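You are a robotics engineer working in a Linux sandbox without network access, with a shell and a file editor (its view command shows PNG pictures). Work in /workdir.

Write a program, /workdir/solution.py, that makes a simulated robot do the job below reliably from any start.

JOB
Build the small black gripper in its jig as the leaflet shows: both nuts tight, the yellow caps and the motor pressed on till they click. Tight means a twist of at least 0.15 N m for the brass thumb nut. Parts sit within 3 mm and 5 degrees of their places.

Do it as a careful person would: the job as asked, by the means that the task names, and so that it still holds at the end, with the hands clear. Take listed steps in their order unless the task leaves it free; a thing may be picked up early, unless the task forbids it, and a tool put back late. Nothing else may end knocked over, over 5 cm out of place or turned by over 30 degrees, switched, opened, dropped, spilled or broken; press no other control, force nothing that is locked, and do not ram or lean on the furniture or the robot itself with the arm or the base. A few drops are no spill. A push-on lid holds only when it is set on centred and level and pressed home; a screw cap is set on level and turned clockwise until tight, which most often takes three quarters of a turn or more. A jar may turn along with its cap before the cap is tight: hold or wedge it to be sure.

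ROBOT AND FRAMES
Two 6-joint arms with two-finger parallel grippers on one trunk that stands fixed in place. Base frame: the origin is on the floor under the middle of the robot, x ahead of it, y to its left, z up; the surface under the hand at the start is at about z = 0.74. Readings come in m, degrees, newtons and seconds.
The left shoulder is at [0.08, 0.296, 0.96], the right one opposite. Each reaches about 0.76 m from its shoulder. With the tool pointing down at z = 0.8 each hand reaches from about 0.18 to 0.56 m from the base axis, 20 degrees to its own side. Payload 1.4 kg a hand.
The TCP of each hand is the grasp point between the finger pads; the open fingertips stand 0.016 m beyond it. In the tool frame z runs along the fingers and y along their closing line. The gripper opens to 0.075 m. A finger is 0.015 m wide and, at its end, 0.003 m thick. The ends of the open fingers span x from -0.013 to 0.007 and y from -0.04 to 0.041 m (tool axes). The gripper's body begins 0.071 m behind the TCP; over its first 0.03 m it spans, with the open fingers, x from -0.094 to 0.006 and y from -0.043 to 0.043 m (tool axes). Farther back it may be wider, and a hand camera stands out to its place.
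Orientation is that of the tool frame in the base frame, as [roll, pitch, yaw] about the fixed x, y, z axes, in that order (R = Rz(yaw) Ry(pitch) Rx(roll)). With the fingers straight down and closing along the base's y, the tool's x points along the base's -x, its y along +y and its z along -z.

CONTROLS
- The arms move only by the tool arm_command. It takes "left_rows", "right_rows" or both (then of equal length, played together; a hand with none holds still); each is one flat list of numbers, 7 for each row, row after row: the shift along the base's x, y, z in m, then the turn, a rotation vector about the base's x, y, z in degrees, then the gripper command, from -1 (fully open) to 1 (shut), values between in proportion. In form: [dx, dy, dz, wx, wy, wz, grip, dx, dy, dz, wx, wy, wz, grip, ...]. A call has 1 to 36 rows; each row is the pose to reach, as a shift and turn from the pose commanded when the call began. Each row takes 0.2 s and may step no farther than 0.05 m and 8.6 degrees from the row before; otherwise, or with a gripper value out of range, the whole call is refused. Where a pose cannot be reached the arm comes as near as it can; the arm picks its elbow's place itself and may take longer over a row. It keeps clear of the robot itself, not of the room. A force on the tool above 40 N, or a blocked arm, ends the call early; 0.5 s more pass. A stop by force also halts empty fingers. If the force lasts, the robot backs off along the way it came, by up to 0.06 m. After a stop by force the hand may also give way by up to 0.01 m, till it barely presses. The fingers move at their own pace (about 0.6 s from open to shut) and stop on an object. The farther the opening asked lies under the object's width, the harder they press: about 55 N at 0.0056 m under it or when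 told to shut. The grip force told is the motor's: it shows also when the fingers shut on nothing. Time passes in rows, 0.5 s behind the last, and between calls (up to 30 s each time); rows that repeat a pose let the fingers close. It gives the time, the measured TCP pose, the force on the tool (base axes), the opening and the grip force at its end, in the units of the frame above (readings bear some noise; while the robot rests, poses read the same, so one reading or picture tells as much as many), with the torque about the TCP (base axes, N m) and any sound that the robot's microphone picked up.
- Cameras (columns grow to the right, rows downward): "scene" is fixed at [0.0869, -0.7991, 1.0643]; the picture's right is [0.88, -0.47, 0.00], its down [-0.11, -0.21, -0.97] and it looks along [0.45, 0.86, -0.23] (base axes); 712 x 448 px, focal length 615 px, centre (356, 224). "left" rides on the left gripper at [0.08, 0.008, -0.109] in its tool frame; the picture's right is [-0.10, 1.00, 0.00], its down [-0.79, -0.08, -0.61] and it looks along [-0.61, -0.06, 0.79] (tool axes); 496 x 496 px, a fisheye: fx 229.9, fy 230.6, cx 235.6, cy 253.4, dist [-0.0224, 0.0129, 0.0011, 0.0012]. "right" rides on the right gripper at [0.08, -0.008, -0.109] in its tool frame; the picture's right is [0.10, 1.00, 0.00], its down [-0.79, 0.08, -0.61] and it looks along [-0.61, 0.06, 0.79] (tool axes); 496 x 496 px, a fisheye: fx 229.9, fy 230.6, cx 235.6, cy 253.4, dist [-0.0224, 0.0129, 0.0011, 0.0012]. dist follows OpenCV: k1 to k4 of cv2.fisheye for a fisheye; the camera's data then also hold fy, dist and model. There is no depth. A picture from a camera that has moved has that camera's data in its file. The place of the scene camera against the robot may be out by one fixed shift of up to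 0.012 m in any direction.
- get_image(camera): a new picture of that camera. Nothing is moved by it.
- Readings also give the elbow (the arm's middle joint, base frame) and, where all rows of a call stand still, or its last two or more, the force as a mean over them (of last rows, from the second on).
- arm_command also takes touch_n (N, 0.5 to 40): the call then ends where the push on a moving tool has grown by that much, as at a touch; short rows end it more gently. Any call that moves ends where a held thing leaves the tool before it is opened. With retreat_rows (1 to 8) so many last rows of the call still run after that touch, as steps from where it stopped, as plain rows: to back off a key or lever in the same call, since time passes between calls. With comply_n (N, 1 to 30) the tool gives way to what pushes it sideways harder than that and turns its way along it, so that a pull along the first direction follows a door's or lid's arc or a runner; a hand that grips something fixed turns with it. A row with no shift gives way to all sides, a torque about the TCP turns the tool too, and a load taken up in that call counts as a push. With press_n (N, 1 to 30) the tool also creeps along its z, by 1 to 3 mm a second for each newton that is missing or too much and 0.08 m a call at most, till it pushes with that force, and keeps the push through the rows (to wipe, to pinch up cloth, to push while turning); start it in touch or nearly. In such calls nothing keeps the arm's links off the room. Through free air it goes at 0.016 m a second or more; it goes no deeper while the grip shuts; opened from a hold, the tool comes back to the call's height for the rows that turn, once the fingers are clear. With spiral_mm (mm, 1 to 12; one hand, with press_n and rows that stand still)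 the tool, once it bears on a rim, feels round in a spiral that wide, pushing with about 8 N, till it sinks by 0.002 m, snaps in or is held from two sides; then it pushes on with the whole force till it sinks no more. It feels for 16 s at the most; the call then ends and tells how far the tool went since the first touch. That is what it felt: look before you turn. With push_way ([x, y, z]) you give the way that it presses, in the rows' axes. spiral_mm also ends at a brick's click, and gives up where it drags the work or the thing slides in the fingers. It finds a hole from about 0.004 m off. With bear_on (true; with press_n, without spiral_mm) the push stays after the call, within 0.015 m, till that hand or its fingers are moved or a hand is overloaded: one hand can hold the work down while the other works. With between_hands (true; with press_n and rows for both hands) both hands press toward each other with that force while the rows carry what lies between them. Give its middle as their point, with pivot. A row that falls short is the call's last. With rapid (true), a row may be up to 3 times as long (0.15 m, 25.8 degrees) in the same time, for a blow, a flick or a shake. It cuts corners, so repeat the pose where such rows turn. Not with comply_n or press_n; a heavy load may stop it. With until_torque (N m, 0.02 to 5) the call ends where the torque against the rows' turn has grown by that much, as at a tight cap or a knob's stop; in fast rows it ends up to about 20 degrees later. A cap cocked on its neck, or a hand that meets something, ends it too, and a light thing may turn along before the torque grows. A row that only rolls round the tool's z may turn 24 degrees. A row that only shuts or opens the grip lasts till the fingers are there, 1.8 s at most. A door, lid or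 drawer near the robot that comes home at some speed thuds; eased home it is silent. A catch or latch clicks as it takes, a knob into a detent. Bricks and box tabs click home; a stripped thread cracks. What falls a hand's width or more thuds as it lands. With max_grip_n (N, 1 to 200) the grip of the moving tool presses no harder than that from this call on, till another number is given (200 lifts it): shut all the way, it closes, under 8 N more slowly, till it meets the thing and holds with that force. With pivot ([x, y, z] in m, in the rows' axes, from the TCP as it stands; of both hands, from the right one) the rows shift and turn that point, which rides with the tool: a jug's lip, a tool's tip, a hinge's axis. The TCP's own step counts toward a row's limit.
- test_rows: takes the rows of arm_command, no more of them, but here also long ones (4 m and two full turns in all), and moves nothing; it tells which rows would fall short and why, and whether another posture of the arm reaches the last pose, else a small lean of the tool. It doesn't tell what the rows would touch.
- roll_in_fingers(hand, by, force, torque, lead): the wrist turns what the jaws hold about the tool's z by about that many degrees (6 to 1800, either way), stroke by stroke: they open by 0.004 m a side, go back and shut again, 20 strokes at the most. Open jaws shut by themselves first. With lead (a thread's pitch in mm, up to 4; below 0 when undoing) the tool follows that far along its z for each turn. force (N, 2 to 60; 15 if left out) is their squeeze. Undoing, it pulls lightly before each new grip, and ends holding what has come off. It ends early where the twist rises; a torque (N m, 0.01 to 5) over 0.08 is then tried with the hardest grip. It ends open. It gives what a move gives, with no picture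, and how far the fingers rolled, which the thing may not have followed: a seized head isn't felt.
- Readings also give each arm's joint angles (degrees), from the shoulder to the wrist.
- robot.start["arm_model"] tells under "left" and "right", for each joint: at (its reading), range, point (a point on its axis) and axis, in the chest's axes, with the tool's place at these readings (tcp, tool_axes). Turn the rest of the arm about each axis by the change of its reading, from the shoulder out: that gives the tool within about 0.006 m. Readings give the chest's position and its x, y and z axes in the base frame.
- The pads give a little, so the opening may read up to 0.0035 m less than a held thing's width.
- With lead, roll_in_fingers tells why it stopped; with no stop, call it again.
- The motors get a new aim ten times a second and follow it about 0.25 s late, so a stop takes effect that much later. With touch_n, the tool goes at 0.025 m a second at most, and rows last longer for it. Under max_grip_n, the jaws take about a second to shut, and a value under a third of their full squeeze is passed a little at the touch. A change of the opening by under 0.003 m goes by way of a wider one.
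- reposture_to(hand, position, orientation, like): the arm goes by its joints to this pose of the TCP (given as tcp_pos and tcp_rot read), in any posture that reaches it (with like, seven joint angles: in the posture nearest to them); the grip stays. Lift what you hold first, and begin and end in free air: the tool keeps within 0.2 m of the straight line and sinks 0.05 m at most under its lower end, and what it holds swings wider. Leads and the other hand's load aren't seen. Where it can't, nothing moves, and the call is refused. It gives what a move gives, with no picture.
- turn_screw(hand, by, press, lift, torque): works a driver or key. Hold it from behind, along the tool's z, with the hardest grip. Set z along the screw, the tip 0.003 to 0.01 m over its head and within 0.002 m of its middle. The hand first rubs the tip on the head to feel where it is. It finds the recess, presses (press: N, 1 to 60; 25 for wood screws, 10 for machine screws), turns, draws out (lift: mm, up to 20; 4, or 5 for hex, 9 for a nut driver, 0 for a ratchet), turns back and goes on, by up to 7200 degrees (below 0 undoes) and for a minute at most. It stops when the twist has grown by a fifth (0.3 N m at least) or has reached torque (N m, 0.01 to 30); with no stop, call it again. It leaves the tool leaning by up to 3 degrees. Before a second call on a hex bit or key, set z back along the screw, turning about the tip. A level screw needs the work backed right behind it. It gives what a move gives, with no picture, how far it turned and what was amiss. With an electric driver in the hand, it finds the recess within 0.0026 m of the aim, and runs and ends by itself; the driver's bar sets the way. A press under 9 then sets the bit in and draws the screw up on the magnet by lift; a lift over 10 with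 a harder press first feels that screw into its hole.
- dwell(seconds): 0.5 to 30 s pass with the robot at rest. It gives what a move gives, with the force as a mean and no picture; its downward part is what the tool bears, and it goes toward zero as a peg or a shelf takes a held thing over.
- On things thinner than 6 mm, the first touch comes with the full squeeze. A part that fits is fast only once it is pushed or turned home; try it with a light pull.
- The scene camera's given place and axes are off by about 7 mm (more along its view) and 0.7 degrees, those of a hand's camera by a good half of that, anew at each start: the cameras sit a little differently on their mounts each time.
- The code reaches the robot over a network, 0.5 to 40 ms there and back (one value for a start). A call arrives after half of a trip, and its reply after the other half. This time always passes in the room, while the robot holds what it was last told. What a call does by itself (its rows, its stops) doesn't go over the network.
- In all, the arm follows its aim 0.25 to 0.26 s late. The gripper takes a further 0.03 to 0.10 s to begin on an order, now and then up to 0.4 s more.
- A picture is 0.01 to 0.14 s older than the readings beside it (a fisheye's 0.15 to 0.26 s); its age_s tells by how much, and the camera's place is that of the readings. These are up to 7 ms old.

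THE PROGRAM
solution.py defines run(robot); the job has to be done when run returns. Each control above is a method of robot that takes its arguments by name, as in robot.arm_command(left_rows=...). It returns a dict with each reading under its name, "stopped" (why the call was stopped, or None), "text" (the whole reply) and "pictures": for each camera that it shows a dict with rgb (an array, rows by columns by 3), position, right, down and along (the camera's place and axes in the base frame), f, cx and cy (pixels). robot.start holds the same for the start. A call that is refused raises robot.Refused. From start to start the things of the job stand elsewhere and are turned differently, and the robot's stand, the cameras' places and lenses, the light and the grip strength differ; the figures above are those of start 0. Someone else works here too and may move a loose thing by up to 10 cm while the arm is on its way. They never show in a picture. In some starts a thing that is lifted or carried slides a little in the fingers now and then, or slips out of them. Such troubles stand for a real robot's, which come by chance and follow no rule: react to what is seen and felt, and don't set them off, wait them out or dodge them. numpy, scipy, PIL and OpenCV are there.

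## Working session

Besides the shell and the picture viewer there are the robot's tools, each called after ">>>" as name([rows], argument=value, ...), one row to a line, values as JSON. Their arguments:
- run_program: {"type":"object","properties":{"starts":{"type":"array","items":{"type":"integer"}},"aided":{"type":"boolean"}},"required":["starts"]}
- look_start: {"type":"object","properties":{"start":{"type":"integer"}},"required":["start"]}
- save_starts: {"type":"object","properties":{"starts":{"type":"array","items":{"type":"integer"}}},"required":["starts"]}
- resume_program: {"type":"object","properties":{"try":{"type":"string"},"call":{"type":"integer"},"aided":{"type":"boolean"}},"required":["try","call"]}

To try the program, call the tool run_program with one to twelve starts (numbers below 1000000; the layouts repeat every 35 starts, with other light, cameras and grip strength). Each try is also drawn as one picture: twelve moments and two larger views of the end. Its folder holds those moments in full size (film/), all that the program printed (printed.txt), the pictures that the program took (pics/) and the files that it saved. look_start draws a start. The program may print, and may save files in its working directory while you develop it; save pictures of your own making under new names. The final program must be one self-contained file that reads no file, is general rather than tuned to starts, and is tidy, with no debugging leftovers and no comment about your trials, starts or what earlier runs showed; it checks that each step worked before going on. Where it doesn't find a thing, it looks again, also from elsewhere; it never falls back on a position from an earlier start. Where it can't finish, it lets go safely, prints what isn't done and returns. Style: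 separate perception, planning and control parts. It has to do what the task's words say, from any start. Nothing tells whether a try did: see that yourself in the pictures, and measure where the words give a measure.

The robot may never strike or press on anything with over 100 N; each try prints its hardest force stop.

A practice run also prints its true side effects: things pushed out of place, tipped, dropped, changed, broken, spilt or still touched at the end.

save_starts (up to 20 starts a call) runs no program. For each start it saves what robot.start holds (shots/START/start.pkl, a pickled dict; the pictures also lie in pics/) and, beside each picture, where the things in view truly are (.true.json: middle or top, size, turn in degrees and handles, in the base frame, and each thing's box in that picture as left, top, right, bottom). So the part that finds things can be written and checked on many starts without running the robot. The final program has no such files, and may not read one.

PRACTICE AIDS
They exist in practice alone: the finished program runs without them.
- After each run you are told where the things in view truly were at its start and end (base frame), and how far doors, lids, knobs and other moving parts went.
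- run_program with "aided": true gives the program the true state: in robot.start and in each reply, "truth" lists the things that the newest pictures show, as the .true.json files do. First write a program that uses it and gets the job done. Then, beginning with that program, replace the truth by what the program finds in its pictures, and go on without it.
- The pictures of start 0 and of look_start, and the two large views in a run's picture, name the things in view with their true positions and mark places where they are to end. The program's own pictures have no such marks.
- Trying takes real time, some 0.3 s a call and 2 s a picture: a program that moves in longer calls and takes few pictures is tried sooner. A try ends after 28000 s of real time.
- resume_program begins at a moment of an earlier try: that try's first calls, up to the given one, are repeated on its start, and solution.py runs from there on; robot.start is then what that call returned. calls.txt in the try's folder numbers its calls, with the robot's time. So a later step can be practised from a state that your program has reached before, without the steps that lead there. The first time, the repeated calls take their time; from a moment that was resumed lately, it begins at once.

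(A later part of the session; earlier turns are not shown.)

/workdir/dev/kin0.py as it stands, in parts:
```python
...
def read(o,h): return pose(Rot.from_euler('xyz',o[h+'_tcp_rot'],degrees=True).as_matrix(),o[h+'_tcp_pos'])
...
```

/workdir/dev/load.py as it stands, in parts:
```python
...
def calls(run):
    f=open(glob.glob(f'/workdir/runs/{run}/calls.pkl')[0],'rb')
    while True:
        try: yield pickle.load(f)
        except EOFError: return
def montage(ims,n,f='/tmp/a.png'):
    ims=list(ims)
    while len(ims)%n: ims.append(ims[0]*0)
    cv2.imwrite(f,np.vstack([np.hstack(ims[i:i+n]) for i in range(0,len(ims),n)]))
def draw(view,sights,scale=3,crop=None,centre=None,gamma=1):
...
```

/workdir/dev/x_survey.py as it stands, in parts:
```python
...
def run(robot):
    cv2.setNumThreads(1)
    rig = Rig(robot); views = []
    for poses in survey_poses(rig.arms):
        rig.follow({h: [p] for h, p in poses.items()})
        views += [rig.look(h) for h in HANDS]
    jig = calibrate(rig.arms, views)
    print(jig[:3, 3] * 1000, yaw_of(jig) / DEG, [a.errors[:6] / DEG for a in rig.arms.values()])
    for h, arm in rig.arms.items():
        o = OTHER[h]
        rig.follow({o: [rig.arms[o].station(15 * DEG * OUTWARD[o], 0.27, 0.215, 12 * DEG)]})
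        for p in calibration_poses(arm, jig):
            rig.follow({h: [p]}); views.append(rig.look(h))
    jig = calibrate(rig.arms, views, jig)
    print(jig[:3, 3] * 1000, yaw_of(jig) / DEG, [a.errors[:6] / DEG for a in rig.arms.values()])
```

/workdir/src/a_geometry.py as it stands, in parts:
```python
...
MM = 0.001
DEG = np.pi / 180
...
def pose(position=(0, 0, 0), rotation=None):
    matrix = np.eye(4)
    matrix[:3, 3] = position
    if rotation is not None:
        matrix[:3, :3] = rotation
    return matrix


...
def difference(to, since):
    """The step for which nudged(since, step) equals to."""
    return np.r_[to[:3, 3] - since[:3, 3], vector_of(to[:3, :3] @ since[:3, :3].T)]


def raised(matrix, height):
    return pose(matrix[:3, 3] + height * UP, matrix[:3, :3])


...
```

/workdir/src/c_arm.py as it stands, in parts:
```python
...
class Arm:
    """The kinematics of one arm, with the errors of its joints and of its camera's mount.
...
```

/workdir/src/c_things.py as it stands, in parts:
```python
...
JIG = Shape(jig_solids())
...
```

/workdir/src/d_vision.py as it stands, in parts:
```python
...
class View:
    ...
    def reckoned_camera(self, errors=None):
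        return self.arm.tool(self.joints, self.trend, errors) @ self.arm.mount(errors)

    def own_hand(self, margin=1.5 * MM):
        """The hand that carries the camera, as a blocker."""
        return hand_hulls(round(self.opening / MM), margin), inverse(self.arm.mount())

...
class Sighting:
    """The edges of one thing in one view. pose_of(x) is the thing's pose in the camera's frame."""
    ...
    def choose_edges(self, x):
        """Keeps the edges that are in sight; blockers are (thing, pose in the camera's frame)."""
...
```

>>> run_program(starts=[0,36,37,41,43,47,48,50,51,52,54,42])

```text
start 0: the program ran to its end; ended at 55 s after 44 calls; force stops 0; side effects: none; picture: runs/008_start0/film.png
truly, at the start (base frame, m): gripper body middle [0.536, 0.123, 0.758], turned 13.0 degrees; brass gear link middle [0.484, 0.366, 0.752], turned -152.0 degrees; idler link middle [0.516, 0.219, 0.752], turned 177.0 degrees; left gripper finger middle [0.291, 0.037, 0.753], turned 92.0 degrees; finger pad middle [0.569, 0.315, 0.748], turned 148.0 degrees; steel gear link middle [0.56, -0.334, 0.752], turned 36.0 degrees; idler link middle [0.427, -0.251, 0.752], turned 6.0 degrees; right gripper finger middle [0.429, -0.172, 0.753], turned -69.0 degrees; finger pad middle [0.529, -0.176, 0.748], turned 38.0 degrees; drive pinion middle [0.348, 0.14, 0.751], turned 93.0 degrees; gear sensor middle [0.355, 0.1, 0.744], turned 176.0 degrees; gripper cover middle [0.298, -0.115, 0.743], turned 46.0 degrees; pin cap middle [0.365, 0.329, 0.746], turned 79.0 degrees; pin cap middle [0.53, 0.29, 0.746], turned -152.0 degrees; brass thumb nut middle [0.439, -0.344, 0.748], turned 112.0 degrees; pin cap middle [0.584, -0.16, 0.746],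 turned -115.0 degrees
truly, at the end (base frame, m): gripper body middle [0.536, 0.123, 0.758], turned 13.0 degrees; brass gear link middle [0.484, 0.366, 0.752], turned -152.0 degrees; idler link middle [0.516, 0.219, 0.752], turned 177.0 degrees; left gripper finger middle [0.291, 0.037, 0.753], turned 92.0 degrees; finger pad middle [0.569, 0.315, 0.748], turned 148.0 degrees; steel gear link middle [0.56, -0.334, 0.752], turned 36.0 degrees; idler link middle [0.427, -0.251, 0.752], turned 6.0 degrees; right gripper finger middle [0.429, -0.172, 0.753], turned -69.0 degrees; finger pad middle [0.529, -0.176, 0.748], turned 38.0 degrees; drive pinion middle [0.348, 0.14, 0.751], turned 93.0 degrees; gear sensor middle [0.355, 0.1, 0.744], turned 176.0 degrees; gripper cover middle [0.298, -0.115, 0.743], turned 46.0 degrees; pin cap middle [0.365, 0.329, 0.746], turned 79.0 degrees; pin cap middle [0.53, 0.29, 0.746], turned -152.0 degrees; brass thumb nut middle [0.439, -0.344, 0.748], turned 112.0 degrees; pin cap middle [0.584, -0.16, 0.746], turned -115.0 degrees
[476.67 -13.52 750.  ] -89.96474231410096 [array([ 0.23, -0.44,  0.14,  0.37,  0.59,  2.79]), array([-0.87, -0.21,  0.04,  1.12, -1.59,  2.06])]
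[478.38 -14.37 750.  ] -90.29715466816322 [array([ 0.11, -0.24,  0.64, -0.62,  0.22,  2.98]), array([-0.89, -0.  ,  0.32,  0.58, -1.38,  2.27])]
real 80 cpu 5

start 36: the program ran to its end; ended at 55 s after 44 calls; force stops 0; side effects: none; picture: runs/008_start36/film.png
truly, at the start (base frame, m): gripper body middle [0.429, 0.178, 0.757], turned -89.0 degrees; brass gear link middle [0.353, 0.04, 0.752], turned -56.0 degrees; idler link middle [0.543, 0.133, 0.752], turned 121.0 degrees; left gripper finger middle [0.625, 0.186, 0.753], turned 169.0 degrees; finger pad middle [0.491, 0.291, 0.748], turned 34.0 degrees; steel gear link middle [0.342, -0.191, 0.752], turned 155.0 degrees; idler link middle [0.334, -0.435, 0.752], turned 91.0 degrees; right gripper finger middle [0.541, -0.442, 0.753], turned 151.0 degrees; finger pad middle [0.525, -0.246, 0.748], turned 47.0 degrees; drive pinion middle [0.235, 0.437, 0.751], turned 161.0 degrees; gear sensor middle [0.591, 0.34, 0.744], turned 37.0 degrees; gripper cover middle [0.257, -0.298, 0.743], turned -172.0 degrees; pin cap middle [0.349, 0.331, 0.746], turned 60.0 degrees; pin cap middle [0.543, 0.292, 0.746], turned 39.0 degrees; brass thumb nut middle [0.432, -0.182, 0.748], turned 58.0 degrees; pin cap middle [0.457, -0.375, 0.746], turned 79.0 degrees
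truly, at the end (base frame, m): gripper body middle [0.429, 0.178, 0.757], turned -89.0 degrees; brass gear link middle [0.353, 0.04, 0.752], turned -56.0 degrees; idler link middle [0.543, 0.133, 0.752], turned 121.0 degrees; left gripper finger middle [0.625, 0.186, 0.753], turned 169.0 degrees; finger pad middle [0.491, 0.291, 0.748], turned 34.0 degrees; steel gear link middle [0.342, -0.191, 0.752], turned 155.0 degrees; idler link middle [0.334, -0.435, 0.752], turned 91.0 degrees; right gripper finger middle [0.541, -0.442, 0.753], turned 151.0 degrees; finger pad middle [0.525, -0.246, 0.748], turned 47.0 degrees; drive pinion middle [0.235, 0.437, 0.751], turned 161.0 degrees; gear sensor middle [0.591, 0.34, 0.744], turned 37.0 degrees; gripper cover middle [0.257, -0.298, 0.743], turned -172.0 degrees; pin cap middle [0.349, 0.331, 0.746], turned 60.0 degrees; pin cap middle [0.543, 0.292, 0.746], turned 39.0 degrees; brass thumb nut middle [0.432, -0.182, 0.748], turned 58.0 degrees; pin cap middle [0.457, -0.375, 0.746], turned 79.0 degrees
[475.25 -17.38 750.  ] -90.17211212691689 [array([ 0.17, -0.14, -0.05,  1.45,  0.19, -4.98]), array([-0.56, -0.14,  0.16,  1.36, -0.06,  0.98])]
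[475.9  -16.45 750.  ] -90.10475072659654 [array([ 0.36,  0.08,  0.32,  0.78,  0.25, -4.9 ]), array([-0.41, -0.03,  0.52,  0.72,  0.1 ,  1.02])]
real 86 cpu 5

start 37: the program ran to its end; ended at 55 s after 44 calls; force stops 0; side effects: none; picture: runs/008_start37/film.png
truly, at the start (base frame, m): gripper body middle [0.595, 0.289, 0.757], turned -128.0 degrees; brass gear link middle [0.381, 0.348, 0.752], turned -3.0 degrees; idler link middle [0.45, 0.569, 0.752], turned -166.0 degrees; left gripper finger middle [0.66, 0.492, 0.753], turned 36.0 degrees; finger pad middle [0.3, 0.158, 0.748], turned 165.0 degrees; steel gear link middle [0.5, -0.196, 0.752], turned 56.0 degrees; idler link middle [0.393, -0.034, 0.752], turned 29.0 degrees; right gripper finger middle [0.49, -0.082, 0.753], turned -93.0 degrees; finger pad middle [0.602, -0.095, 0.748], turned 158.0 degrees; drive pinion middle [0.384, 0.135, 0.751], turned -116.0 degrees; gear sensor middle [0.419, 0.397, 0.744], turned -48.0 degrees; gripper cover middle [0.339, -0.357, 0.743], turned 80.0 degrees; pin cap middle [0.492, 0.488, 0.746], turned 157.0 degrees; pin cap middle [0.262, 0.354, 0.746], turned -153.0 degrees; brass thumb nut middle [0.289, -0.086, 0.748], turned -83.0 degrees; pin cap middle [0.431, -0.14, 0.746], turned -103.0 degrees
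truly, at the end (base frame, m): gripper body middle [0.595, 0.289, 0.757], turned -128.0 degrees; brass gear link middle [0.381, 0.348, 0.752], turned -3.0 degrees; idler link middle [0.45, 0.569, 0.752], turned -166.0 degrees; left gripper finger middle [0.66, 0.492, 0.753], turned 36.0 degrees; steel gear link middle [0.5, -0.196, 0.752], turned 56.0 degrees; idler link middle [0.393, -0.034, 0.752], turned 29.0 degrees; right gripper finger middle [0.49, -0.082, 0.753], turned -93.0 degrees; finger pad middle [0.602, -0.095, 0.748], turned 158.0 degrees; drive pinion middle [0.384, 0.135, 0.751], turned -116.0 degrees; gear sensor middle [0.419, 0.397, 0.744], turned -48.0 degrees; gripper cover middle [0.339, -0.357, 0.743], turned 80.0 degrees; pin cap middle [0.492, 0.488, 0.746], turned 157.0 degrees; brass thumb nut middle [0.289, -0.086, 0.748], turned -83.0 degrees; pin cap middle [0.431, -0.14, 0.746], turned -103.0 degrees; brass thumb nut middle [0.652, -0.175, 0.748], turned -178.0 degrees; link gripper leaflet middle [0.853, 0.082, 0.873], turned -82.0 degrees
[515.69  81.71 750.  ] -89.92417085637763 [array([ 0.56,  0.02, -0.07,  3.14,  2.42,  1.66]), array([-0.48,  0.07,  0.18,  3.89,  0.46, -1.49])]
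[518.91  82.03 750.  ] -90.23683320115224 [array([0.68, 0.29, 0.15, 2.31, 2.17, 1.94]), array([-0.45,  0.48, -0.35,  4.05,  0.65, -1.16])]
real 84 cpu 5

start 41: the program ran to its end; ended at 58 s after 44 calls; force stops 0; side effects: none; picture: runs/008_start41/film.png
truly, at the start (base frame, m): gripper body middle [0.642, 0.105, 0.757], turned -91.0 degrees; brass gear link middle [0.683, 0.255, 0.752], turned 63.0 degrees; idler link middle [0.42, 0.173, 0.752], turned 1.0 degrees; left gripper finger middle [0.645, 0.384, 0.753], turned 58.0 degrees; finger pad middle [0.387, 0.281, 0.748], turned 121.0 degrees; steel gear link middle [0.44, -0.239, 0.752], turned 3.0 degrees; idler link middle [0.393, -0.054, 0.752], turned 134.0 degrees; right gripper finger middle [0.325, -0.266, 0.753], turned 86.0 degrees; finger pad middle [0.401, -0.172, 0.748], turned -94.0 degrees; drive pinion middle [0.561, 0.306, 0.751], turned 39.0 degrees; gear sensor middle [0.56, 0.229, 0.744], turned 96.0 degrees; gripper cover middle [0.602, -0.239, 0.743], turned -144.0 degrees; pin cap middle [0.335, 0.33, 0.746], turned 151.0 degrees; pin cap middle [0.635, 0.191, 0.746], turned 45.0 degrees; brass thumb nut middle [0.352, -0.325, 0.748], turned -45.0 degrees; pin cap middle [0.578, -0.396, 0.746], turned 49.0 degrees
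truly, at the end (base frame, m): gripper body middle [0.642, 0.105, 0.757], turned -91.0 degrees; brass gear link middle [0.683, 0.255, 0.752], turned 63.0 degrees; idler link middle [0.42, 0.173, 0.752], turned 1.0 degrees; left gripper finger middle [0.645, 0.384, 0.753], turned 58.0 degrees; finger pad middle [0.387, 0.281, 0.748], turned 121.0 degrees; steel gear link middle [0.44, -0.239, 0.752], turned 3.0 degrees; right gripper finger middle [0.325, -0.266, 0.753], turned 86.0 degrees; finger pad middle [0.401, -0.172, 0.748], turned -94.0 degrees; drive pinion middle [0.561, 0.306, 0.751], turned 39.0 degrees; gear sensor middle [0.56, 0.229, 0.744], turned 96.0 degrees; gripper cover middle [0.602, -0.239, 0.743], turned -144.0 degrees; pin cap middle [0.335, 0.33, 0.746], turned 151.0 degrees; pin cap middle [0.635, 0.191, 0.746], turned 45.0 degrees; brass thumb nut middle [0.352, -0.325, 0.748], turned -45.0 degrees; pin cap middle [0.578, -0.396, 0.746], turned 49.0 degrees; brass thumb nut middle [0.603, -0.477, 0.748], turned -66.0 degrees
[572.98 -65.49 750.  ] -89.84151106288932 [array([-0.63, -0.17,  0.02,  2.43, -2.46, -1.87]), array([-0.18, -0.01, -0.13,  1.97,  0.11, -2.3 ])]
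[573.51 -65.56 750.  ] -89.97932462752905 [array([-0.7 ,  0.73, -0.83,  2.65, -2.66, -1.8 ]), array([ 0.05,  0.25, -0.1 ,  1.6 ,  0.41, -2.04])]
real 75 cpu 5

start 43: the program ran to its end; ended at 56 s after 44 calls; force stops 0; side effects: none; picture: runs/008_start43/film.png
truly, at the start (base frame, m): gripper body middle [0.597, 0.274, 0.757], turned -83.0 degrees; brass gear link middle [0.491, 0.351, 0.752], turned -92.0 degrees; idler link middle [0.411, 0.365, 0.752], turned -31.0 degrees; left gripper finger middle [0.671, 0.516, 0.753], turned -108.0 degrees; finger pad middle [0.546, 0.426, 0.748], turned -94.0 degrees; steel gear link middle [0.458, -0.179, 0.752], turned -52.0 degrees; idler link middle [0.556, -0.065, 0.752], turned -130.0 degrees; right gripper finger middle [0.588, -0.297, 0.753], turned 71.0 degrees; finger pad middle [0.385, -0.173, 0.748], turned -150.0 degrees; drive pinion middle [0.431, 0.173, 0.751], turned 44.0 degrees; gear sensor middle [0.46, -0.071, 0.744], turned -129.0 degrees; gripper cover middle [0.601, -0.184, 0.743], turned -1.0 degrees; pin cap middle [0.457, 0.255, 0.746], turned -97.0 degrees; pin cap middle [0.405, 0.469, 0.746], turned 165.0 degrees; brass thumb nut middle [0.361, -0.299, 0.748], turned -100.0 degrees; pin cap middle [0.395, -0.023, 0.746], turned 167.0 degrees
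truly, at the end (base frame, m): gripper body middle [0.597, 0.274, 0.757], turned -83.0 degrees; brass gear link middle [0.491, 0.351, 0.752], turned -92.0 degrees; idler link middle [0.411, 0.365, 0.752], turned -31.0 degrees; left gripper finger middle [0.671, 0.516, 0.753], turned -108.0 degrees; finger pad middle [0.546, 0.426, 0.748], turned -94.0 degrees; steel gear link middle [0.458, -0.179, 0.752], turned -52.0 degrees; idler link middle [0.556, -0.065, 0.752], turned -130.0 degrees; right gripper finger middle [0.588, -0.297, 0.753], turned 71.0 degrees; finger pad middle [0.385, -0.173, 0.748], turned -150.0 degrees; drive pinion middle [0.431, 0.173, 0.751], turned 44.0 degrees; gear sensor middle [0.46, -0.071, 0.744], turned -129.0 degrees; gripper cover middle [0.601, -0.184, 0.743], turned -1.0 degrees; pin cap middle [0.457, 0.255, 0.746], turned -97.0 degrees; brass thumb nut middle [0.361, -0.299, 0.748], turned -100.0 degrees; pin cap middle [0.395, -0.023, 0.746], turned 167.0 degrees; pin cap middle [0.596, -0.365, 0.746], turned -161.0 degrees
[532.27  86.37 750.  ] -89.72380814667191 [array([ 0.26, -0.25, -0.3 , -0.32,  0.48,  1.87]), array([-0.51, -0.43, -0.1 , -0.12, -1.1 , -0.65])]
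[533.38  85.41 750.  ] -90.07308149731404 [array([ 0.12, -0.42,  0.59, -1.45,  0.17,  2.06]), array([-0.44,  0.12, -0.29, -0.35, -0.98, -0.47])]
real 88 cpu 5

start 47: the program ran to its end; ended at 56 s after 44 calls; force stops 0; side effects: none; picture: runs/008_start47/film.png
truly, at the start (base frame, m): gripper body middle [0.673, 0.159, 0.757], turned 138.0 degrees; brass gear link middle [0.63, 0.331, 0.752], turned -149.0 degrees; idler link middle [0.367, 0.137, 0.752], turned 75.0 degrees; left gripper finger middle [0.657, 0.472, 0.753], turned -106.0 degrees; finger pad middle [0.554, 0.299, 0.748], turned 158.0 degrees; steel gear link middle [0.493, -0.165, 0.752], turned -10.0 degrees; idler link middle [0.474, -0.243, 0.752], turned 3.0 degrees; right gripper finger middle [0.664, -0.09, 0.753], turned 72.0 degrees; finger pad middle [0.358, 0.01, 0.748], turned 110.0 degrees; drive pinion middle [0.446, 0.297, 0.751], turned -133.0 degrees; gear sensor middle [0.503, 0.357, 0.744], turned -15.0 degrees; gripper cover middle [0.34, -0.135, 0.743], turned -123.0 degrees; pin cap middle [0.416, 0.099, 0.746], turned 62.0 degrees; pin cap middle [0.524, 0.227, 0.746], turned 7.0 degrees; brass thumb nut middle [0.639, -0.176, 0.748], turned -101.0 degrees; pin cap middle [0.647, -0.273, 0.746], turned -111.0 degrees
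truly, at the end (base frame, m): gripper body middle [0.673, 0.159, 0.757], turned 138.0 degrees; brass gear link middle [0.63, 0.331, 0.752], turned -149.0 degrees; idler link middle [0.367, 0.137, 0.752], turned 75.0 degrees; left gripper finger middle [0.657, 0.472, 0.753], turned -106.0 degrees; finger pad middle [0.554, 0.299, 0.748], turned 158.0 degrees; steel gear link middle [0.493, -0.165, 0.752], turned -10.0 degrees; idler link middle [0.474, -0.243, 0.752], turned 3.0 degrees; right gripper finger middle [0.664, -0.09, 0.753], turned 72.0 degrees; finger pad middle [0.358, 0.01, 0.748], turned 110.0 degrees; gear sensor middle [0.503, 0.357, 0.744], turned -15.0 degrees; gripper cover middle [0.34, -0.135, 0.743], turned -123.0 degrees; pin cap middle [0.416, 0.099, 0.746], turned 62.0 degrees; pin cap middle [0.524, 0.227, 0.746], turned 7.0 degrees; brass thumb nut middle [0.639, -0.176, 0.748], turned -101.0 degrees; pin cap middle [0.647, -0.273, 0.746], turned -111.0 degrees; pin cap middle [0.347, -0.257, 0.746], turned 114.0 degrees
[520.81  37.94 750.  ] -89.61480322569183 [array([ 0.31, -0.06,  0.36,  2.53, -0.47, -1.2 ]), array([-0.33, -0.19,  0.17,  1.62, -0.81, -1.  ])]
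[521.89  38.2  750.  ] -89.76415663955892 [array([ 0.32,  0.22,  0.26,  2.26, -0.73, -0.92]), array([-0.08,  0.18,  0.33,  1.11, -0.38, -0.71])]
real 73 cpu 5

start 48: the program ran to its end; ended at 57 s after 44 calls; force stops 0; side effects: none; picture: runs/008_start48/film.png
truly, at the start (base frame, m): gripper body middle [0.645, 0.162, 0.757], turned -72.0 degrees; brass gear link middle [0.509, 0.299, 0.752], turned 71.0 degrees; idler link middle [0.397, 0.444, 0.752], turned -43.0 degrees; left gripper finger middle [0.543, 0.437, 0.753], turned 23.0 degrees; finger pad middle [0.332, 0.364, 0.748], turned 38.0 degrees; steel gear link middle [0.562, -0.3, 0.752], turned 33.0 degrees; idler link middle [0.486, -0.432, 0.752], turned -17.0 degrees; right gripper finger middle [0.67, -0.165, 0.753], turned -11.0 degrees; finger pad middle [0.738, -0.336, 0.748], turned -22.0 degrees; drive pinion middle [0.437, 0.116, 0.751], turned -69.0 degrees; gear sensor middle [0.373, 0.042, 0.744], turned -109.0 degrees; gripper cover middle [0.542, -0.19, 0.743], turned -90.0 degrees; pin cap middle [0.493, 0.129, 0.746], turned 170.0 degrees; pin cap middle [0.462, 0.448, 0.746], turned 47.0 degrees; brass thumb nut middle [0.347, -0.124, 0.748], turned -176.0 degrees; pin cap middle [0.321, -0.273, 0.746], turned -156.0 degrees
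truly, at the end (base frame, m): gripper body middle [0.645, 0.162, 0.757], turned -72.0 degrees; brass gear link middle [0.509, 0.299, 0.752], turned 71.0 degrees; idler link middle [0.397, 0.444, 0.752], turned -43.0 degrees; left gripper finger middle [0.543, 0.437, 0.753], turned 23.0 degrees; finger pad middle [0.332, 0.364, 0.748], turned 38.0 degrees; steel gear link middle [0.562, -0.3, 0.752], turned 33.0 degrees; idler link middle [0.486, -0.432, 0.752], turned -17.0 degrees; right gripper finger middle [0.67, -0.165, 0.753], turned -11.0 degrees; finger pad middle [0.738, -0.336, 0.748], turned -22.0 degrees; drive pinion middle [0.437, 0.116, 0.751], turned -69.0 degrees; gear sensor middle [0.373, 0.042, 0.744], turned -109.0 degrees; gripper cover middle [0.542, -0.19, 0.743], turned -90.0 degrees; pin cap middle [0.493, 0.129, 0.746], turned 170.0 degrees; brass thumb nut middle [0.347, -0.124, 0.748], turned -176.0 degrees; pin cap middle [0.321, -0.273, 0.746], turned -156.0 degrees; pin cap middle [0.361, -0.299, 0.746], turned -113.0 degrees
[540.3   -6.28 750.  ] -88.83420774695809 [array([ 1.35, -0.31, -0.36, -0.29,  0.82,  0.46]), array([ 0.23, -0.53, -0.03, -3.3 , -0.57,  4.09])]
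[542.38  -5.61 750.  ] -89.05598318489336 [array([ 1.62,  0.23, -0.39, -0.98,  0.74,  1.  ]), array([ 0.39, -0.38,  0.3 , -3.85, -0.42,  4.19])]
real 74 cpu 5

start 50: the program ran to its end; ended at 57 s after 44 calls; force stops 0; side effects: none; picture: runs/008_start50/film.png
truly, at the start (base frame, m): gripper body middle [0.612, 0.27, 0.757], turned -103.0 degrees; brass gear link middle [0.728, 0.346, 0.752], turned 137.0 degrees; idler link middle [0.43, 0.196, 0.752], turned -158.0 degrees; left gripper finger middle [0.612, 0.135, 0.753], turned -8.0 degrees; finger pad middle [0.374, 0.039, 0.748], turned 54.0 degrees; steel gear link middle [0.295, -0.285, 0.752], turned -84.0 degrees; idler link middle [0.338, -0.016, 0.752], turned 48.0 degrees; right gripper finger middle [0.41, -0.252, 0.753], turned -162.0 degrees; finger pad middle [0.676, -0.172, 0.748], turned -23.0 degrees; drive pinion middle [0.335, 0.091, 0.751], turned 145.0 degrees; gear sensor middle [0.524, 0.274, 0.744], turned -132.0 degrees; gripper cover middle [0.528, -0.156, 0.743], turned 3.0 degrees; pin cap middle [0.518, 0.456, 0.746], turned -167.0 degrees; pin cap middle [0.408, 0.263, 0.746], turned -86.0 degrees; brass thumb nut middle [0.681, 0.056, 0.748], turned -13.0 degrees; pin cap middle [0.7, -0.419, 0.746], turned 64.0 degrees
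truly, at the end (base frame, m): gripper body middle [0.612, 0.27, 0.757], turned -103.0 degrees; brass gear link middle [0.728, 0.346, 0.752], turned 137.0 degrees; idler link middle [0.43, 0.196, 0.752], turned -158.0 degrees; left gripper finger middle [0.612, 0.135, 0.753], turned -8.0 degrees; finger pad middle [0.374, 0.039, 0.748], turned 54.0 degrees; steel gear link middle [0.295, -0.285, 0.752], turned -84.0 degrees; idler link middle [0.338, -0.016, 0.752], turned 48.0 degrees; finger pad middle [0.676, -0.172, 0.748], turned -23.0 degrees; drive pinion middle [0.335, 0.091, 0.751], turned 145.0 degrees; gear sensor middle [0.524, 0.274, 0.744], turned -132.0 degrees; gripper cover middle [0.528, -0.156, 0.743], turned 3.0 degrees; pin cap middle [0.518, 0.456, 0.746], turned -167.0 degrees; pin cap middle [0.408, 0.263, 0.746], turned -86.0 degrees; brass thumb nut middle [0.681, 0.056, 0.748], turned -13.0 degrees; pin cap middle [0.7, -0.419, 0.746], turned 64.0 degrees; pin cap middle [0.392, -0.047, 0.746], turned 154.0 degrees
[528.88 -13.68 750.  ] -89.74871835076284 [array([ 0.3 , -0.53,  0.15,  0.79, -0.13, -0.92]), array([-0.44, -0.31,  0.17,  0.23, -1.02,  0.26])]
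[529.17 -13.41 750.  ] -89.87433223629714 [array([ 0.36, -0.22,  0.54,  0.02, -0.27, -0.8 ]), array([-0.38, -0.31,  0.76, -0.49, -0.92,  0.32])]
real 78 cpu 5

start 51: the program ran to its end; ended at 56 s after 44 calls; force stops 0; side effects: none; picture: runs/008_start51/film.png
truly, at the start (base frame, m): gripper body middle [0.638, 0.175, 0.757], turned 163.0 degrees; brass gear link middle [0.385, 0.178, 0.752], turned -72.0 degrees; idler link middle [0.465, 0.176, 0.752], turned 70.0 degrees; left gripper finger middle [0.578, 0.418, 0.753], turned -63.0 degrees; finger pad middle [0.276, 0.186, 0.748], turned 45.0 degrees; steel gear link middle [0.537, -0.248, 0.752], turned -117.0 degrees; idler link middle [0.383, -0.38, 0.752], turned 64.0 degrees; right gripper finger middle [0.544, -0.397, 0.753], turned 93.0 degrees; finger pad middle [0.515, -0.155, 0.748], turned -85.0 degrees; drive pinion middle [0.337, 0.021, 0.751], turned 152.0 degrees; gear sensor middle [0.491, -0.1, 0.744], turned 25.0 degrees; gripper cover middle [0.752, -0.177, 0.743], turned 100.0 degrees; pin cap middle [0.484, 0.246, 0.746], turned 72.0 degrees; pin cap middle [0.555, 0.352, 0.746], turned 4.0 degrees; brass thumb nut middle [0.419, 0.015, 0.748], turned -10.0 degrees; pin cap middle [0.573, -0.154, 0.746], turned 62.0 degrees
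truly, at the end (base frame, m): gripper body middle [0.638, 0.175, 0.757], turned 163.0 degrees; idler link middle [0.465, 0.176, 0.752], turned 70.0 degrees; left gripper finger middle [0.578, 0.418, 0.753], turned -63.0 degrees; finger pad middle [0.276, 0.186, 0.748], turned 45.0 degrees; steel gear link middle [0.537, -0.248, 0.752], turned -117.0 degrees; idler link middle [0.383, -0.38, 0.752], turned 64.0 degrees; right gripper finger middle [0.544, -0.397, 0.753], turned 93.0 degrees; finger pad middle [0.515, -0.155, 0.748], turned -85.0 degrees; gear sensor middle [0.491, -0.1, 0.744], turned 25.0 degrees; gripper cover middle [0.752, -0.177, 0.743], turned 100.0 degrees; pin cap middle [0.484, 0.246, 0.746], turned 72.0 degrees; pin cap middle [0.555, 0.352, 0.746], turned 4.0 degrees; brass thumb nut middle [0.419, 0.015, 0.748], turned -10.0 degrees; pin cap middle [0.573, -0.154, 0.746], turned 62.0 degrees; brass thumb nut middle [0.45, -0.355, 0.748], turned -141.0 degrees; gripper motor middle [0.357, 0.484, 0.765], turned -105.0 degrees
[533.76  24.38 750.  ] -91.68704952173354 [array([-1.81, -0.74,  0.12, -2.3 , -2.07, -1.34]), array([-2.  , -0.16, -0.08,  1.76, -0.63,  0.24])]
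[533.68  22.17 750.  ] -91.76633552938252 [array([-2.22, -0.57,  0.64, -3.11, -2.32, -1.58]), array([-2.27,  0.25,  0.05,  1.26, -0.48, -0.05])]
real 88 cpu 5

start 52: the program ran to its end; ended at 56 s after 44 calls; force stops 0; side effects: none; picture: runs/008_start52/film.png
truly, at the start (base frame, m): gripper body middle [0.551, 0.21, 0.758], turned -90.0 degrees; brass gear link middle [0.361, 0.11, 0.752], turned -173.0 degrees; idler link middle [0.658, 0.173, 0.752], turned -160.0 degrees; left gripper finger middle [0.452, 0.409, 0.753], turned 178.0 degrees; finger pad middle [0.659, 0.346, 0.748], turned 101.0 degrees; steel gear link middle [0.732, -0.198, 0.752], turned 173.0 degrees; idler link middle [0.633, -0.111, 0.752], turned -103.0 degrees; right gripper finger middle [0.452, -0.119, 0.753], turned 13.0 degrees; finger pad middle [0.539, -0.147, 0.748], turned -150.0 degrees; drive pinion middle [0.649, 0.277, 0.751], turned 45.0 degrees; gear sensor middle [0.481, 0.479, 0.744], turned 165.0 degrees; gripper cover middle [0.368, -0.371, 0.743], turned -156.0 degrees; pin cap middle [0.532, 0.442, 0.746], turned -20.0 degrees; pin cap middle [0.386, 0.271, 0.746], turned -14.0 degrees; brass thumb nut middle [0.577, -0.238, 0.748], turned 88.0 degrees; pin cap middle [0.536, -0.292, 0.746], turned -148.0 degrees
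truly, at the end (base frame, m): gripper body middle [0.551, 0.21, 0.758], turned -90.0 degrees; idler link middle [0.658, 0.173, 0.752], turned -160.0 degrees; left gripper finger middle [0.452, 0.409, 0.753], turned 178.0 degrees; finger pad middle [0.659, 0.346, 0.748], turned 101.0 degrees; steel gear link middle [0.732, -0.198, 0.752], turned 173.0 degrees; idler link middle [0.633, -0.111, 0.752], turned -103.0 degrees; right gripper finger middle [0.452, -0.119, 0.753], turned 13.0 degrees; finger pad middle [0.539, -0.147, 0.748], turned -150.0 degrees; drive pinion middle [0.649, 0.277, 0.751], turned 45.0 degrees; gear sensor middle [0.481, 0.479, 0.744], turned 165.0 degrees; gripper cover middle [0.368, -0.371, 0.743], turned -156.0 degrees; pin cap middle [0.532, 0.442, 0.746], turned -20.0 degrees; brass thumb nut middle [0.577, -0.238, 0.748], turned 88.0 degrees; pin cap middle [0.536, -0.292, 0.746], turned -148.0 degrees; brass thumb nut middle [0.598, -0.314, 0.748], turned 43.0 degrees; gripper motor middle [0.325, 0.382, 0.765], turned 79.0 degrees
[528.96  34.98 750.  ] -90.1384013203539 [array([-0.79, -0.41,  0.13,  0.39, -1.57,  1.25]), array([-0.6 , -0.28, -0.17,  1.12, -0.21,  2.65])]
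[528.74  36.43 750.  ] -90.15168443164771 [array([-0.6 , -0.24,  0.45, -0.14, -1.59,  1.48]), array([-0.3 , -0.12,  0.39,  0.17, -0.09,  2.86])]
real 83 cpu 5

start 54: the program ran to its end; ended at 56 s after 44 calls; force stops 0; side effects: none; picture: runs/008_start54/film.png
truly, at the start (base frame, m): gripper body middle [0.578, 0.137, 0.758], turned -85.0 degrees; brass gear link middle [0.638, 0.299, 0.752], turned -97.0 degrees; idler link middle [0.683, 0.168, 0.752], turned -90.0 degrees; left gripper finger middle [0.412, 0.261, 0.753], turned -67.0 degrees; finger pad middle [0.47, 0.365, 0.748], turned 174.0 degrees; steel gear link middle [0.532, -0.234, 0.752], turned -136.0 degrees; idler link middle [0.388, -0.35, 0.752], turned 98.0 degrees; right gripper finger middle [0.651, -0.47, 0.753], turned -71.0 degrees; finger pad middle [0.411, -0.498, 0.748], turned 58.0 degrees; drive pinion middle [0.371, 0.007, 0.751], turned -126.0 degrees; gear sensor middle [0.562, 0.231, 0.744], turned 170.0 degrees; gripper cover middle [0.495, -0.392, 0.743], turned 162.0 degrees; pin cap middle [0.401, 0.322, 0.746], turned -24.0 degrees; pin cap middle [0.521, 0.304, 0.746], turned 93.0 degrees; brass thumb nut middle [0.334, -0.224, 0.748], turned 103.0 degrees; pin cap middle [0.391, -0.067, 0.746], turned 178.0 degrees
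truly, at the end (base frame, m): gripper body middle [0.578, 0.137, 0.758], turned -85.0 degrees; brass gear link middle [0.638, 0.299, 0.752], turned -97.0 degrees; idler link middle [0.683, 0.168, 0.752], turned -90.0 degrees; left gripper finger middle [0.412, 0.261, 0.753], turned -67.0 degrees; finger pad middle [0.47, 0.365, 0.748], turned 174.0 degrees; steel gear link middle [0.532, -0.234, 0.752], turned -136.0 degrees; idler link middle [0.388, -0.35, 0.752], turned 98.0 degrees; right gripper finger middle [0.651, -0.47, 0.753], turned -71.0 degrees; finger pad middle [0.411, -0.498, 0.748], turned 58.0 degrees; gear sensor middle [0.562, 0.231, 0.744], turned 170.0 degrees; gripper cover middle [0.495, -0.392, 0.743], turned 162.0 degrees; pin cap middle [0.401, 0.322, 0.746], turned -24.0 degrees; pin cap middle [0.521, 0.304, 0.746], turned 93.0 degrees; brass thumb nut middle [0.334, -0.224, 0.748], turned 103.0 degrees; pin cap middle [0.391, -0.067, 0.746], turned 178.0 degrees; pin cap middle [0.521, -0.3, 0.746], turned 172.0 degrees
[526.96 -73.77 750.  ] -91.28201403893817 [array([-0.76, -0.91, -0.05, -0.77,  0.56,  0.57]), array([-1.55, -0.01,  0.04,  2.02, -0.43,  0.91])]
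[529.07 -76.13 750.  ] -91.54804738033462 [array([-1.03, -0.09, -0.23, -1.61,  0.4 ,  0.54]), array([-1.8 , -0.01,  0.35,  1.42, -0.14,  0.97])]
real 85 cpu 5

start 42: the program ran to its end; ended at 55 s after 44 calls; force stops 0; side effects: none; picture: runs/008_start42/film.png
truly, at the start (base frame, m): gripper body middle [0.448, 0.271, 0.758], turned -97.0 degrees; brass gear link middle [0.625, 0.407, 0.752], turned -90.0 degrees; idler link middle [0.424, 0.184, 0.752], turned 171.0 degrees; left gripper finger middle [0.561, 0.55, 0.753], turned 3.0 degrees; finger pad middle [0.358, 0.449, 0.748], turned 132.0 degrees; steel gear link middle [0.372, 0.094, 0.752], turned 103.0 degrees; idler link middle [0.255, -0.06, 0.752], turned 67.0 degrees; right gripper finger middle [0.563, -0.265, 0.753], turned -131.0 degrees; finger pad middle [0.375, -0.066, 0.748], turned 1.0 degrees; drive pinion middle [0.354, 0.395, 0.751], turned -66.0 degrees; gear sensor middle [0.63, 0.137, 0.744], turned -136.0 degrees; gripper cover middle [0.439, -0.239, 0.743], turned -91.0 degrees; pin cap middle [0.292, 0.386, 0.746], turned 14.0 degrees; pin cap middle [0.294, 0.202, 0.746], turned 166.0 degrees; brass thumb nut middle [0.437, -0.092, 0.748], turned -121.0 degrees; pin cap middle [0.336, -0.228, 0.746], turned -110.0 degrees
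truly, at the end (base frame, m): gripper body middle [0.448, 0.271, 0.758], turned -97.0 degrees; brass gear link middle [0.625, 0.407, 0.752], turned -90.0 degrees; idler link middle [0.424, 0.184, 0.752], turned 171.0 degrees; left gripper finger middle [0.561, 0.55, 0.753], turned 3.0 degrees; finger pad middle [0.358, 0.449, 0.748], turned 132.0 degrees; steel gear link middle [0.372, 0.094, 0.752], turned 103.0 degrees; idler link middle [0.255, -0.06, 0.752], turned 67.0 degrees; right gripper finger middle [0.563, -0.265, 0.753], turned -131.0 degrees; finger pad middle [0.375, -0.066, 0.748], turned 1.0 degrees; drive pinion middle [0.354, 0.395, 0.751], turned -66.0 degrees; gear sensor middle [0.63, 0.137, 0.744], turned -136.0 degrees; gripper cover middle [0.439, -0.239, 0.743], turned -91.0 degrees; pin cap middle [0.292, 0.386, 0.746], turned 14.0 degrees; pin cap middle [0.294, 0.202, 0.746], turned 166.0 degrees; brass thumb nut middle [0.437, -0.092, 0.748], turned -121.0 degrees; pin cap middle [0.336, -0.228, 0.746], turned -110.0 degrees
[482.7   91.18 750.  ] -88.37187509655665 [array([ 2.19,  0.22, -0.49,  0.95,  2.82, -0.26]), array([ 0.42, -0.53, -0.07, -2.64, -0.44, -1.05])]
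[484.44  95.31 750.  ] -88.33001418911005 [array([ 2.72, -0.11,  0.42,  0.03,  2.64,  0.02]), array([ 1.13, -0.01, -0.54, -2.87, -0.  , -0.37])]
real 92 cpu 5
```

```bash
cd /workdir/dev && cat >> load.py <<'E'
class Replay:
    """answers with the recorded replies"""
    class Refused(Exception): pass
    def __init__(s,run): s.it=calls(run);s.start=next(s.it)[2];s.n=0
    def _next(s,name):
        n,k,o=next(s.it);s.n+=1;assert n==name,(s.n,n,name);s.args=k;return o
    def get_image(s,**k): return s._next('get_image')
    def arm_command(s,**k): return s._next('arm_command')
def truth(n):
    import json;T={}
    for f in glob.glob(f'/workdir/shots/{n%35}/pics/*.true.json'):
        for t in json.load(open(f))['things']: T[t['name'],tuple(t['centre'])]=t
    return list(T.values())
E
cat > /tmp/t.py <<'E'
exec(open('/workdir/dev/load.py').read());exec(open('/workdir/dev/x_survey.py').read().replace("    print(jig","    pass#")+"\n    return rig.arms,views,jig\n")
_f=fit_arm_errors
def fit_arm_errors(arms,mounts,ms,jig):
    global MS;j=_f(arms,mounts,ms,jig);MS=(mounts,ms);print(len(ms),end=' ');return j
RES=[];ER=[]
for n in (0,36,37,41,42,43,47,48,50,51,52,54):
    arms,views,jig=run(Replay(f'008_start{n}'));pickle.dump((arms,views,jig,MS),open(f'/tmp/sv{n}.pkl','wb'))
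    R=np.array([difference(v.reckoned_camera()@s,jig)/U for v,s,i in MS[1]]);print(n,R[:-12].std(0),R[-12:].std(0));RES.append(R[-12:])
    ER+=[a.errors/np.r_[[DEG]*6,U,[DEG]*9] for a in arms.values()]
print(np.mean(ER,0),np.std(ER,0),sep='\n');print(np.mean(RES,0))
E
python /tmp/t.py
```

```text
7 8 20 0 [2.89 3.96 3.12 0.8  0.12 0.16] [0.61 0.37 0.74 0.25 0.12 0.08]
7 8 20 36 [2.54 4.29 2.59 0.72 0.27 0.14] [0.72 0.34 0.49 0.16 0.21 0.12]
5 8 20 37 [5.61 5.81 8.25 0.84 0.66 0.48] [1.67 0.9  0.47 0.25 0.3  0.15]
5 7 19 41 [7.76 6.57 6.12 0.52 0.84 0.3 ] [0.87 0.64 1.52 0.37 0.19 0.1 ]
6 9 21 42 [5.98 5.95 7.56 0.62 0.85 0.7 ] [1.05 0.44 0.64 0.22 0.13 0.12]
6 9 21 43 [6.88 7.15 8.17 1.2  0.9  0.83] [0.71 0.36 0.85 0.26 0.12 0.14]
5 8 20 47 [3.29 4.67 3.45 0.67 0.69 0.25] [0.76 0.57 0.69 0.35 0.17 0.12]
7 8 20 48 [3.14 4.27 2.88 0.68 0.38 0.29] [2.81 1.87 4.19 0.44 0.61 0.13]
6 8 20 50 [4.2  5.68 3.71 0.98 0.85 0.64] [0.54 0.42 0.5  0.27 0.09 0.11]
6 8 20 51 [3.43 4.33 2.82 0.57 0.66 0.35] [0.71 0.41 1.33 0.26 0.22 0.08]
5 8 20 52 [3.43 5.25 3.85 0.72 0.65 0.43] [0.46 0.33 0.6  0.24 0.12 0.09]
6 9 21 54 [4.85 5.42 5.88 0.9  1.   0.54] [0.77 0.82 0.73 0.31 0.17 0.06]
[-0.15  0.    0.18  0.15 -0.19  0.29  0.07  0.15  0.2  -0.12  0.01 -0.06  0.52  0.15  0.37  0.09  0.01  0.    0.03  0.02 -0.02]
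[1.09 0.29 0.41 1.84 1.16 1.93 3.93 1.91 3.16 0.23 0.2  0.22 0.13 0.09 0.19 0.02 0.02 0.03 0.04 0.04 0.02]
[[-0.04 -0.24  0.36 -0.25  0.25 -0.02]
 [ 0.21 -0.23  0.8  -0.01  0.19 -0.02]
 [-0.79 -0.11  0.36 -0.25  0.35 -0.01]
 [ 0.4  -0.49 -0.35 -0.29  0.24 -0.02]
 [-0.68 -0.2   0.17 -0.28  0.31 -0.13]
 [ 0.07 -0.09  0.19 -0.2   0.22  0.01]
 [-0.37 -0.02  0.44 -0.04  0.26 -0.03]
 [ 0.1   0.44  0.74 -0.08  0.17  0.04]
 [-0.59  0.3  -0.27  0.32  0.36 -0.02]
 [ 0.42  0.08 -1.01  0.17  0.37 -0.07]
 [-0.89  0.46  1.5   0.33  0.29  0.12]
 [ 0.36 -0.04  0.15  0.2   0.22  0.04]]
```

```bash
cd /workdir/dev && cat > /tmp/t.py <<'E'
exec(open('/workdir/dev/load.py').read())
N=(0,36,37,41,42,43,47,48,50,51,52,54)
D={n:pickle.load(open(f'/tmp/sv{n}.pkl','rb')) for n in N}
def trial(scale=1,dz=0,sag=0.4,pitch=0,nomount=False):
    Arm.ERROR_SPREAD[12:15]=sag*DEG;RES=[];ER=[];FAR=[]
    for n in N[:8]:
        arms,views,jig,(mounts,ms)=D[n]
        ms=[(v,pose(s[:3,3]*scale,s[:3,:3]),i) for v,s,i in ms]
        j=fit_arm_errors(arms,{} if nomount else mounts,ms,raised(jig,dz*MM))
        R=np.array([difference(v.reckoned_camera()@s,j)/U for v,s,i in ms]);RES.append(R[-12:]);FAR+=list(R[:-12])
        ER+=[(a.errors-np.r_[np.zeros(6),mounts[h][0],np.zeros(9)])/np.r_[[DEG]*6,U,[DEG]*9] for h,a in arms.items()]
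    print(scale,dz,sag,1.48*np.median(abs(np.vstack(RES)),0),1.48*np.median(np.abs(FAR),0),'\n    ',np.mean(ER,0)[:16])
trial();trial(sag=2);trial(dz=-2,sag=2);trial(dz=2,sag=2);trial(0.99,0,2);trial(1.01,0,2);trial(1,0,2,nomount=True)
arms,views,jig,(mounts,ms)=D[43];ims=[]
for v,s,i in [ms[0],ms[3],ms[-12],ms[-8]]:
    sg=Sighting(v,JIG,lambda x:s,[v.own_hand()]);sg.choose_edges(0);ims.append(draw(v,[sg],3 if len(ims)>1 else 5,620))
montage(ims,2)
E
python /tmp/t.py
```

```text
1 0 0.4 [0.77 0.52 0.72 0.32 0.44 0.11] [3.2  3.33 5.44 0.62 0.31 0.19] 
     [ 0.28  0.09  0.08  0.37  0.05  0.19  0.69  0.24 -0.18  0.05 -0.11  0.07  0.55  0.15  0.37  0.09]
1 0 2 [0.73 0.52 0.64 0.31 0.47 0.12] [2.87 3.33 4.77 0.59 0.38 0.19] 
     [ 0.29 -0.13  0.29  0.32  0.05  0.19  0.64  0.25 -0.02  0.05 -0.08  0.07  0.94  0.43  0.42  0.09]
1 -2 2 [0.78 0.54 0.65 0.3  0.5  0.12] [3.05 3.52 4.76 0.58 0.32 0.19] 
     [ 0.29  0.08  0.38  0.06  0.05  0.19  0.69  0.25  0.03  0.05 -0.08  0.07  0.83  0.58  0.37  0.09]
1 2 2 [0.66 0.52 0.6  0.32 0.45 0.12] [2.75 3.14 4.82 0.62 0.48 0.19] 
     [ 0.29 -0.34  0.2   0.57  0.05  0.19  0.59  0.25 -0.07  0.05 -0.08  0.07  1.05  0.29  0.47  0.09]
0.99 0 2 [0.86 0.57 0.62 0.3  0.58 0.13] [2.22 3.68 3.09 0.54 0.32 0.22] 
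     [ 0.27  0.05  0.36  0.18  0.06  0.19  0.4   0.24  0.13  0.05 -0.11  0.07  0.89  0.47  0.5   0.09]
1.01 0 2 [0.62 0.73 0.71 0.32 0.38 0.1 ] [5.36 4.49 6.79 0.65 0.49 0.2 ] 
     [ 0.3  -0.3   0.2   0.46  0.05  0.2   0.88  0.26 -0.18  0.05 -0.05  0.07  0.98  0.41  0.34  0.09]
1 0 2 [0.63 0.48 0.65 0.31 0.46 0.14] [2.84 3.18 4.79 0.66 0.45 0.21] 
     [ 0.26 -0.11  0.19  0.46  0.04  0.11  1.46  0.57  0.26  0.08 -0.2   0.15  0.91  0.18  0.55  0.09]
```

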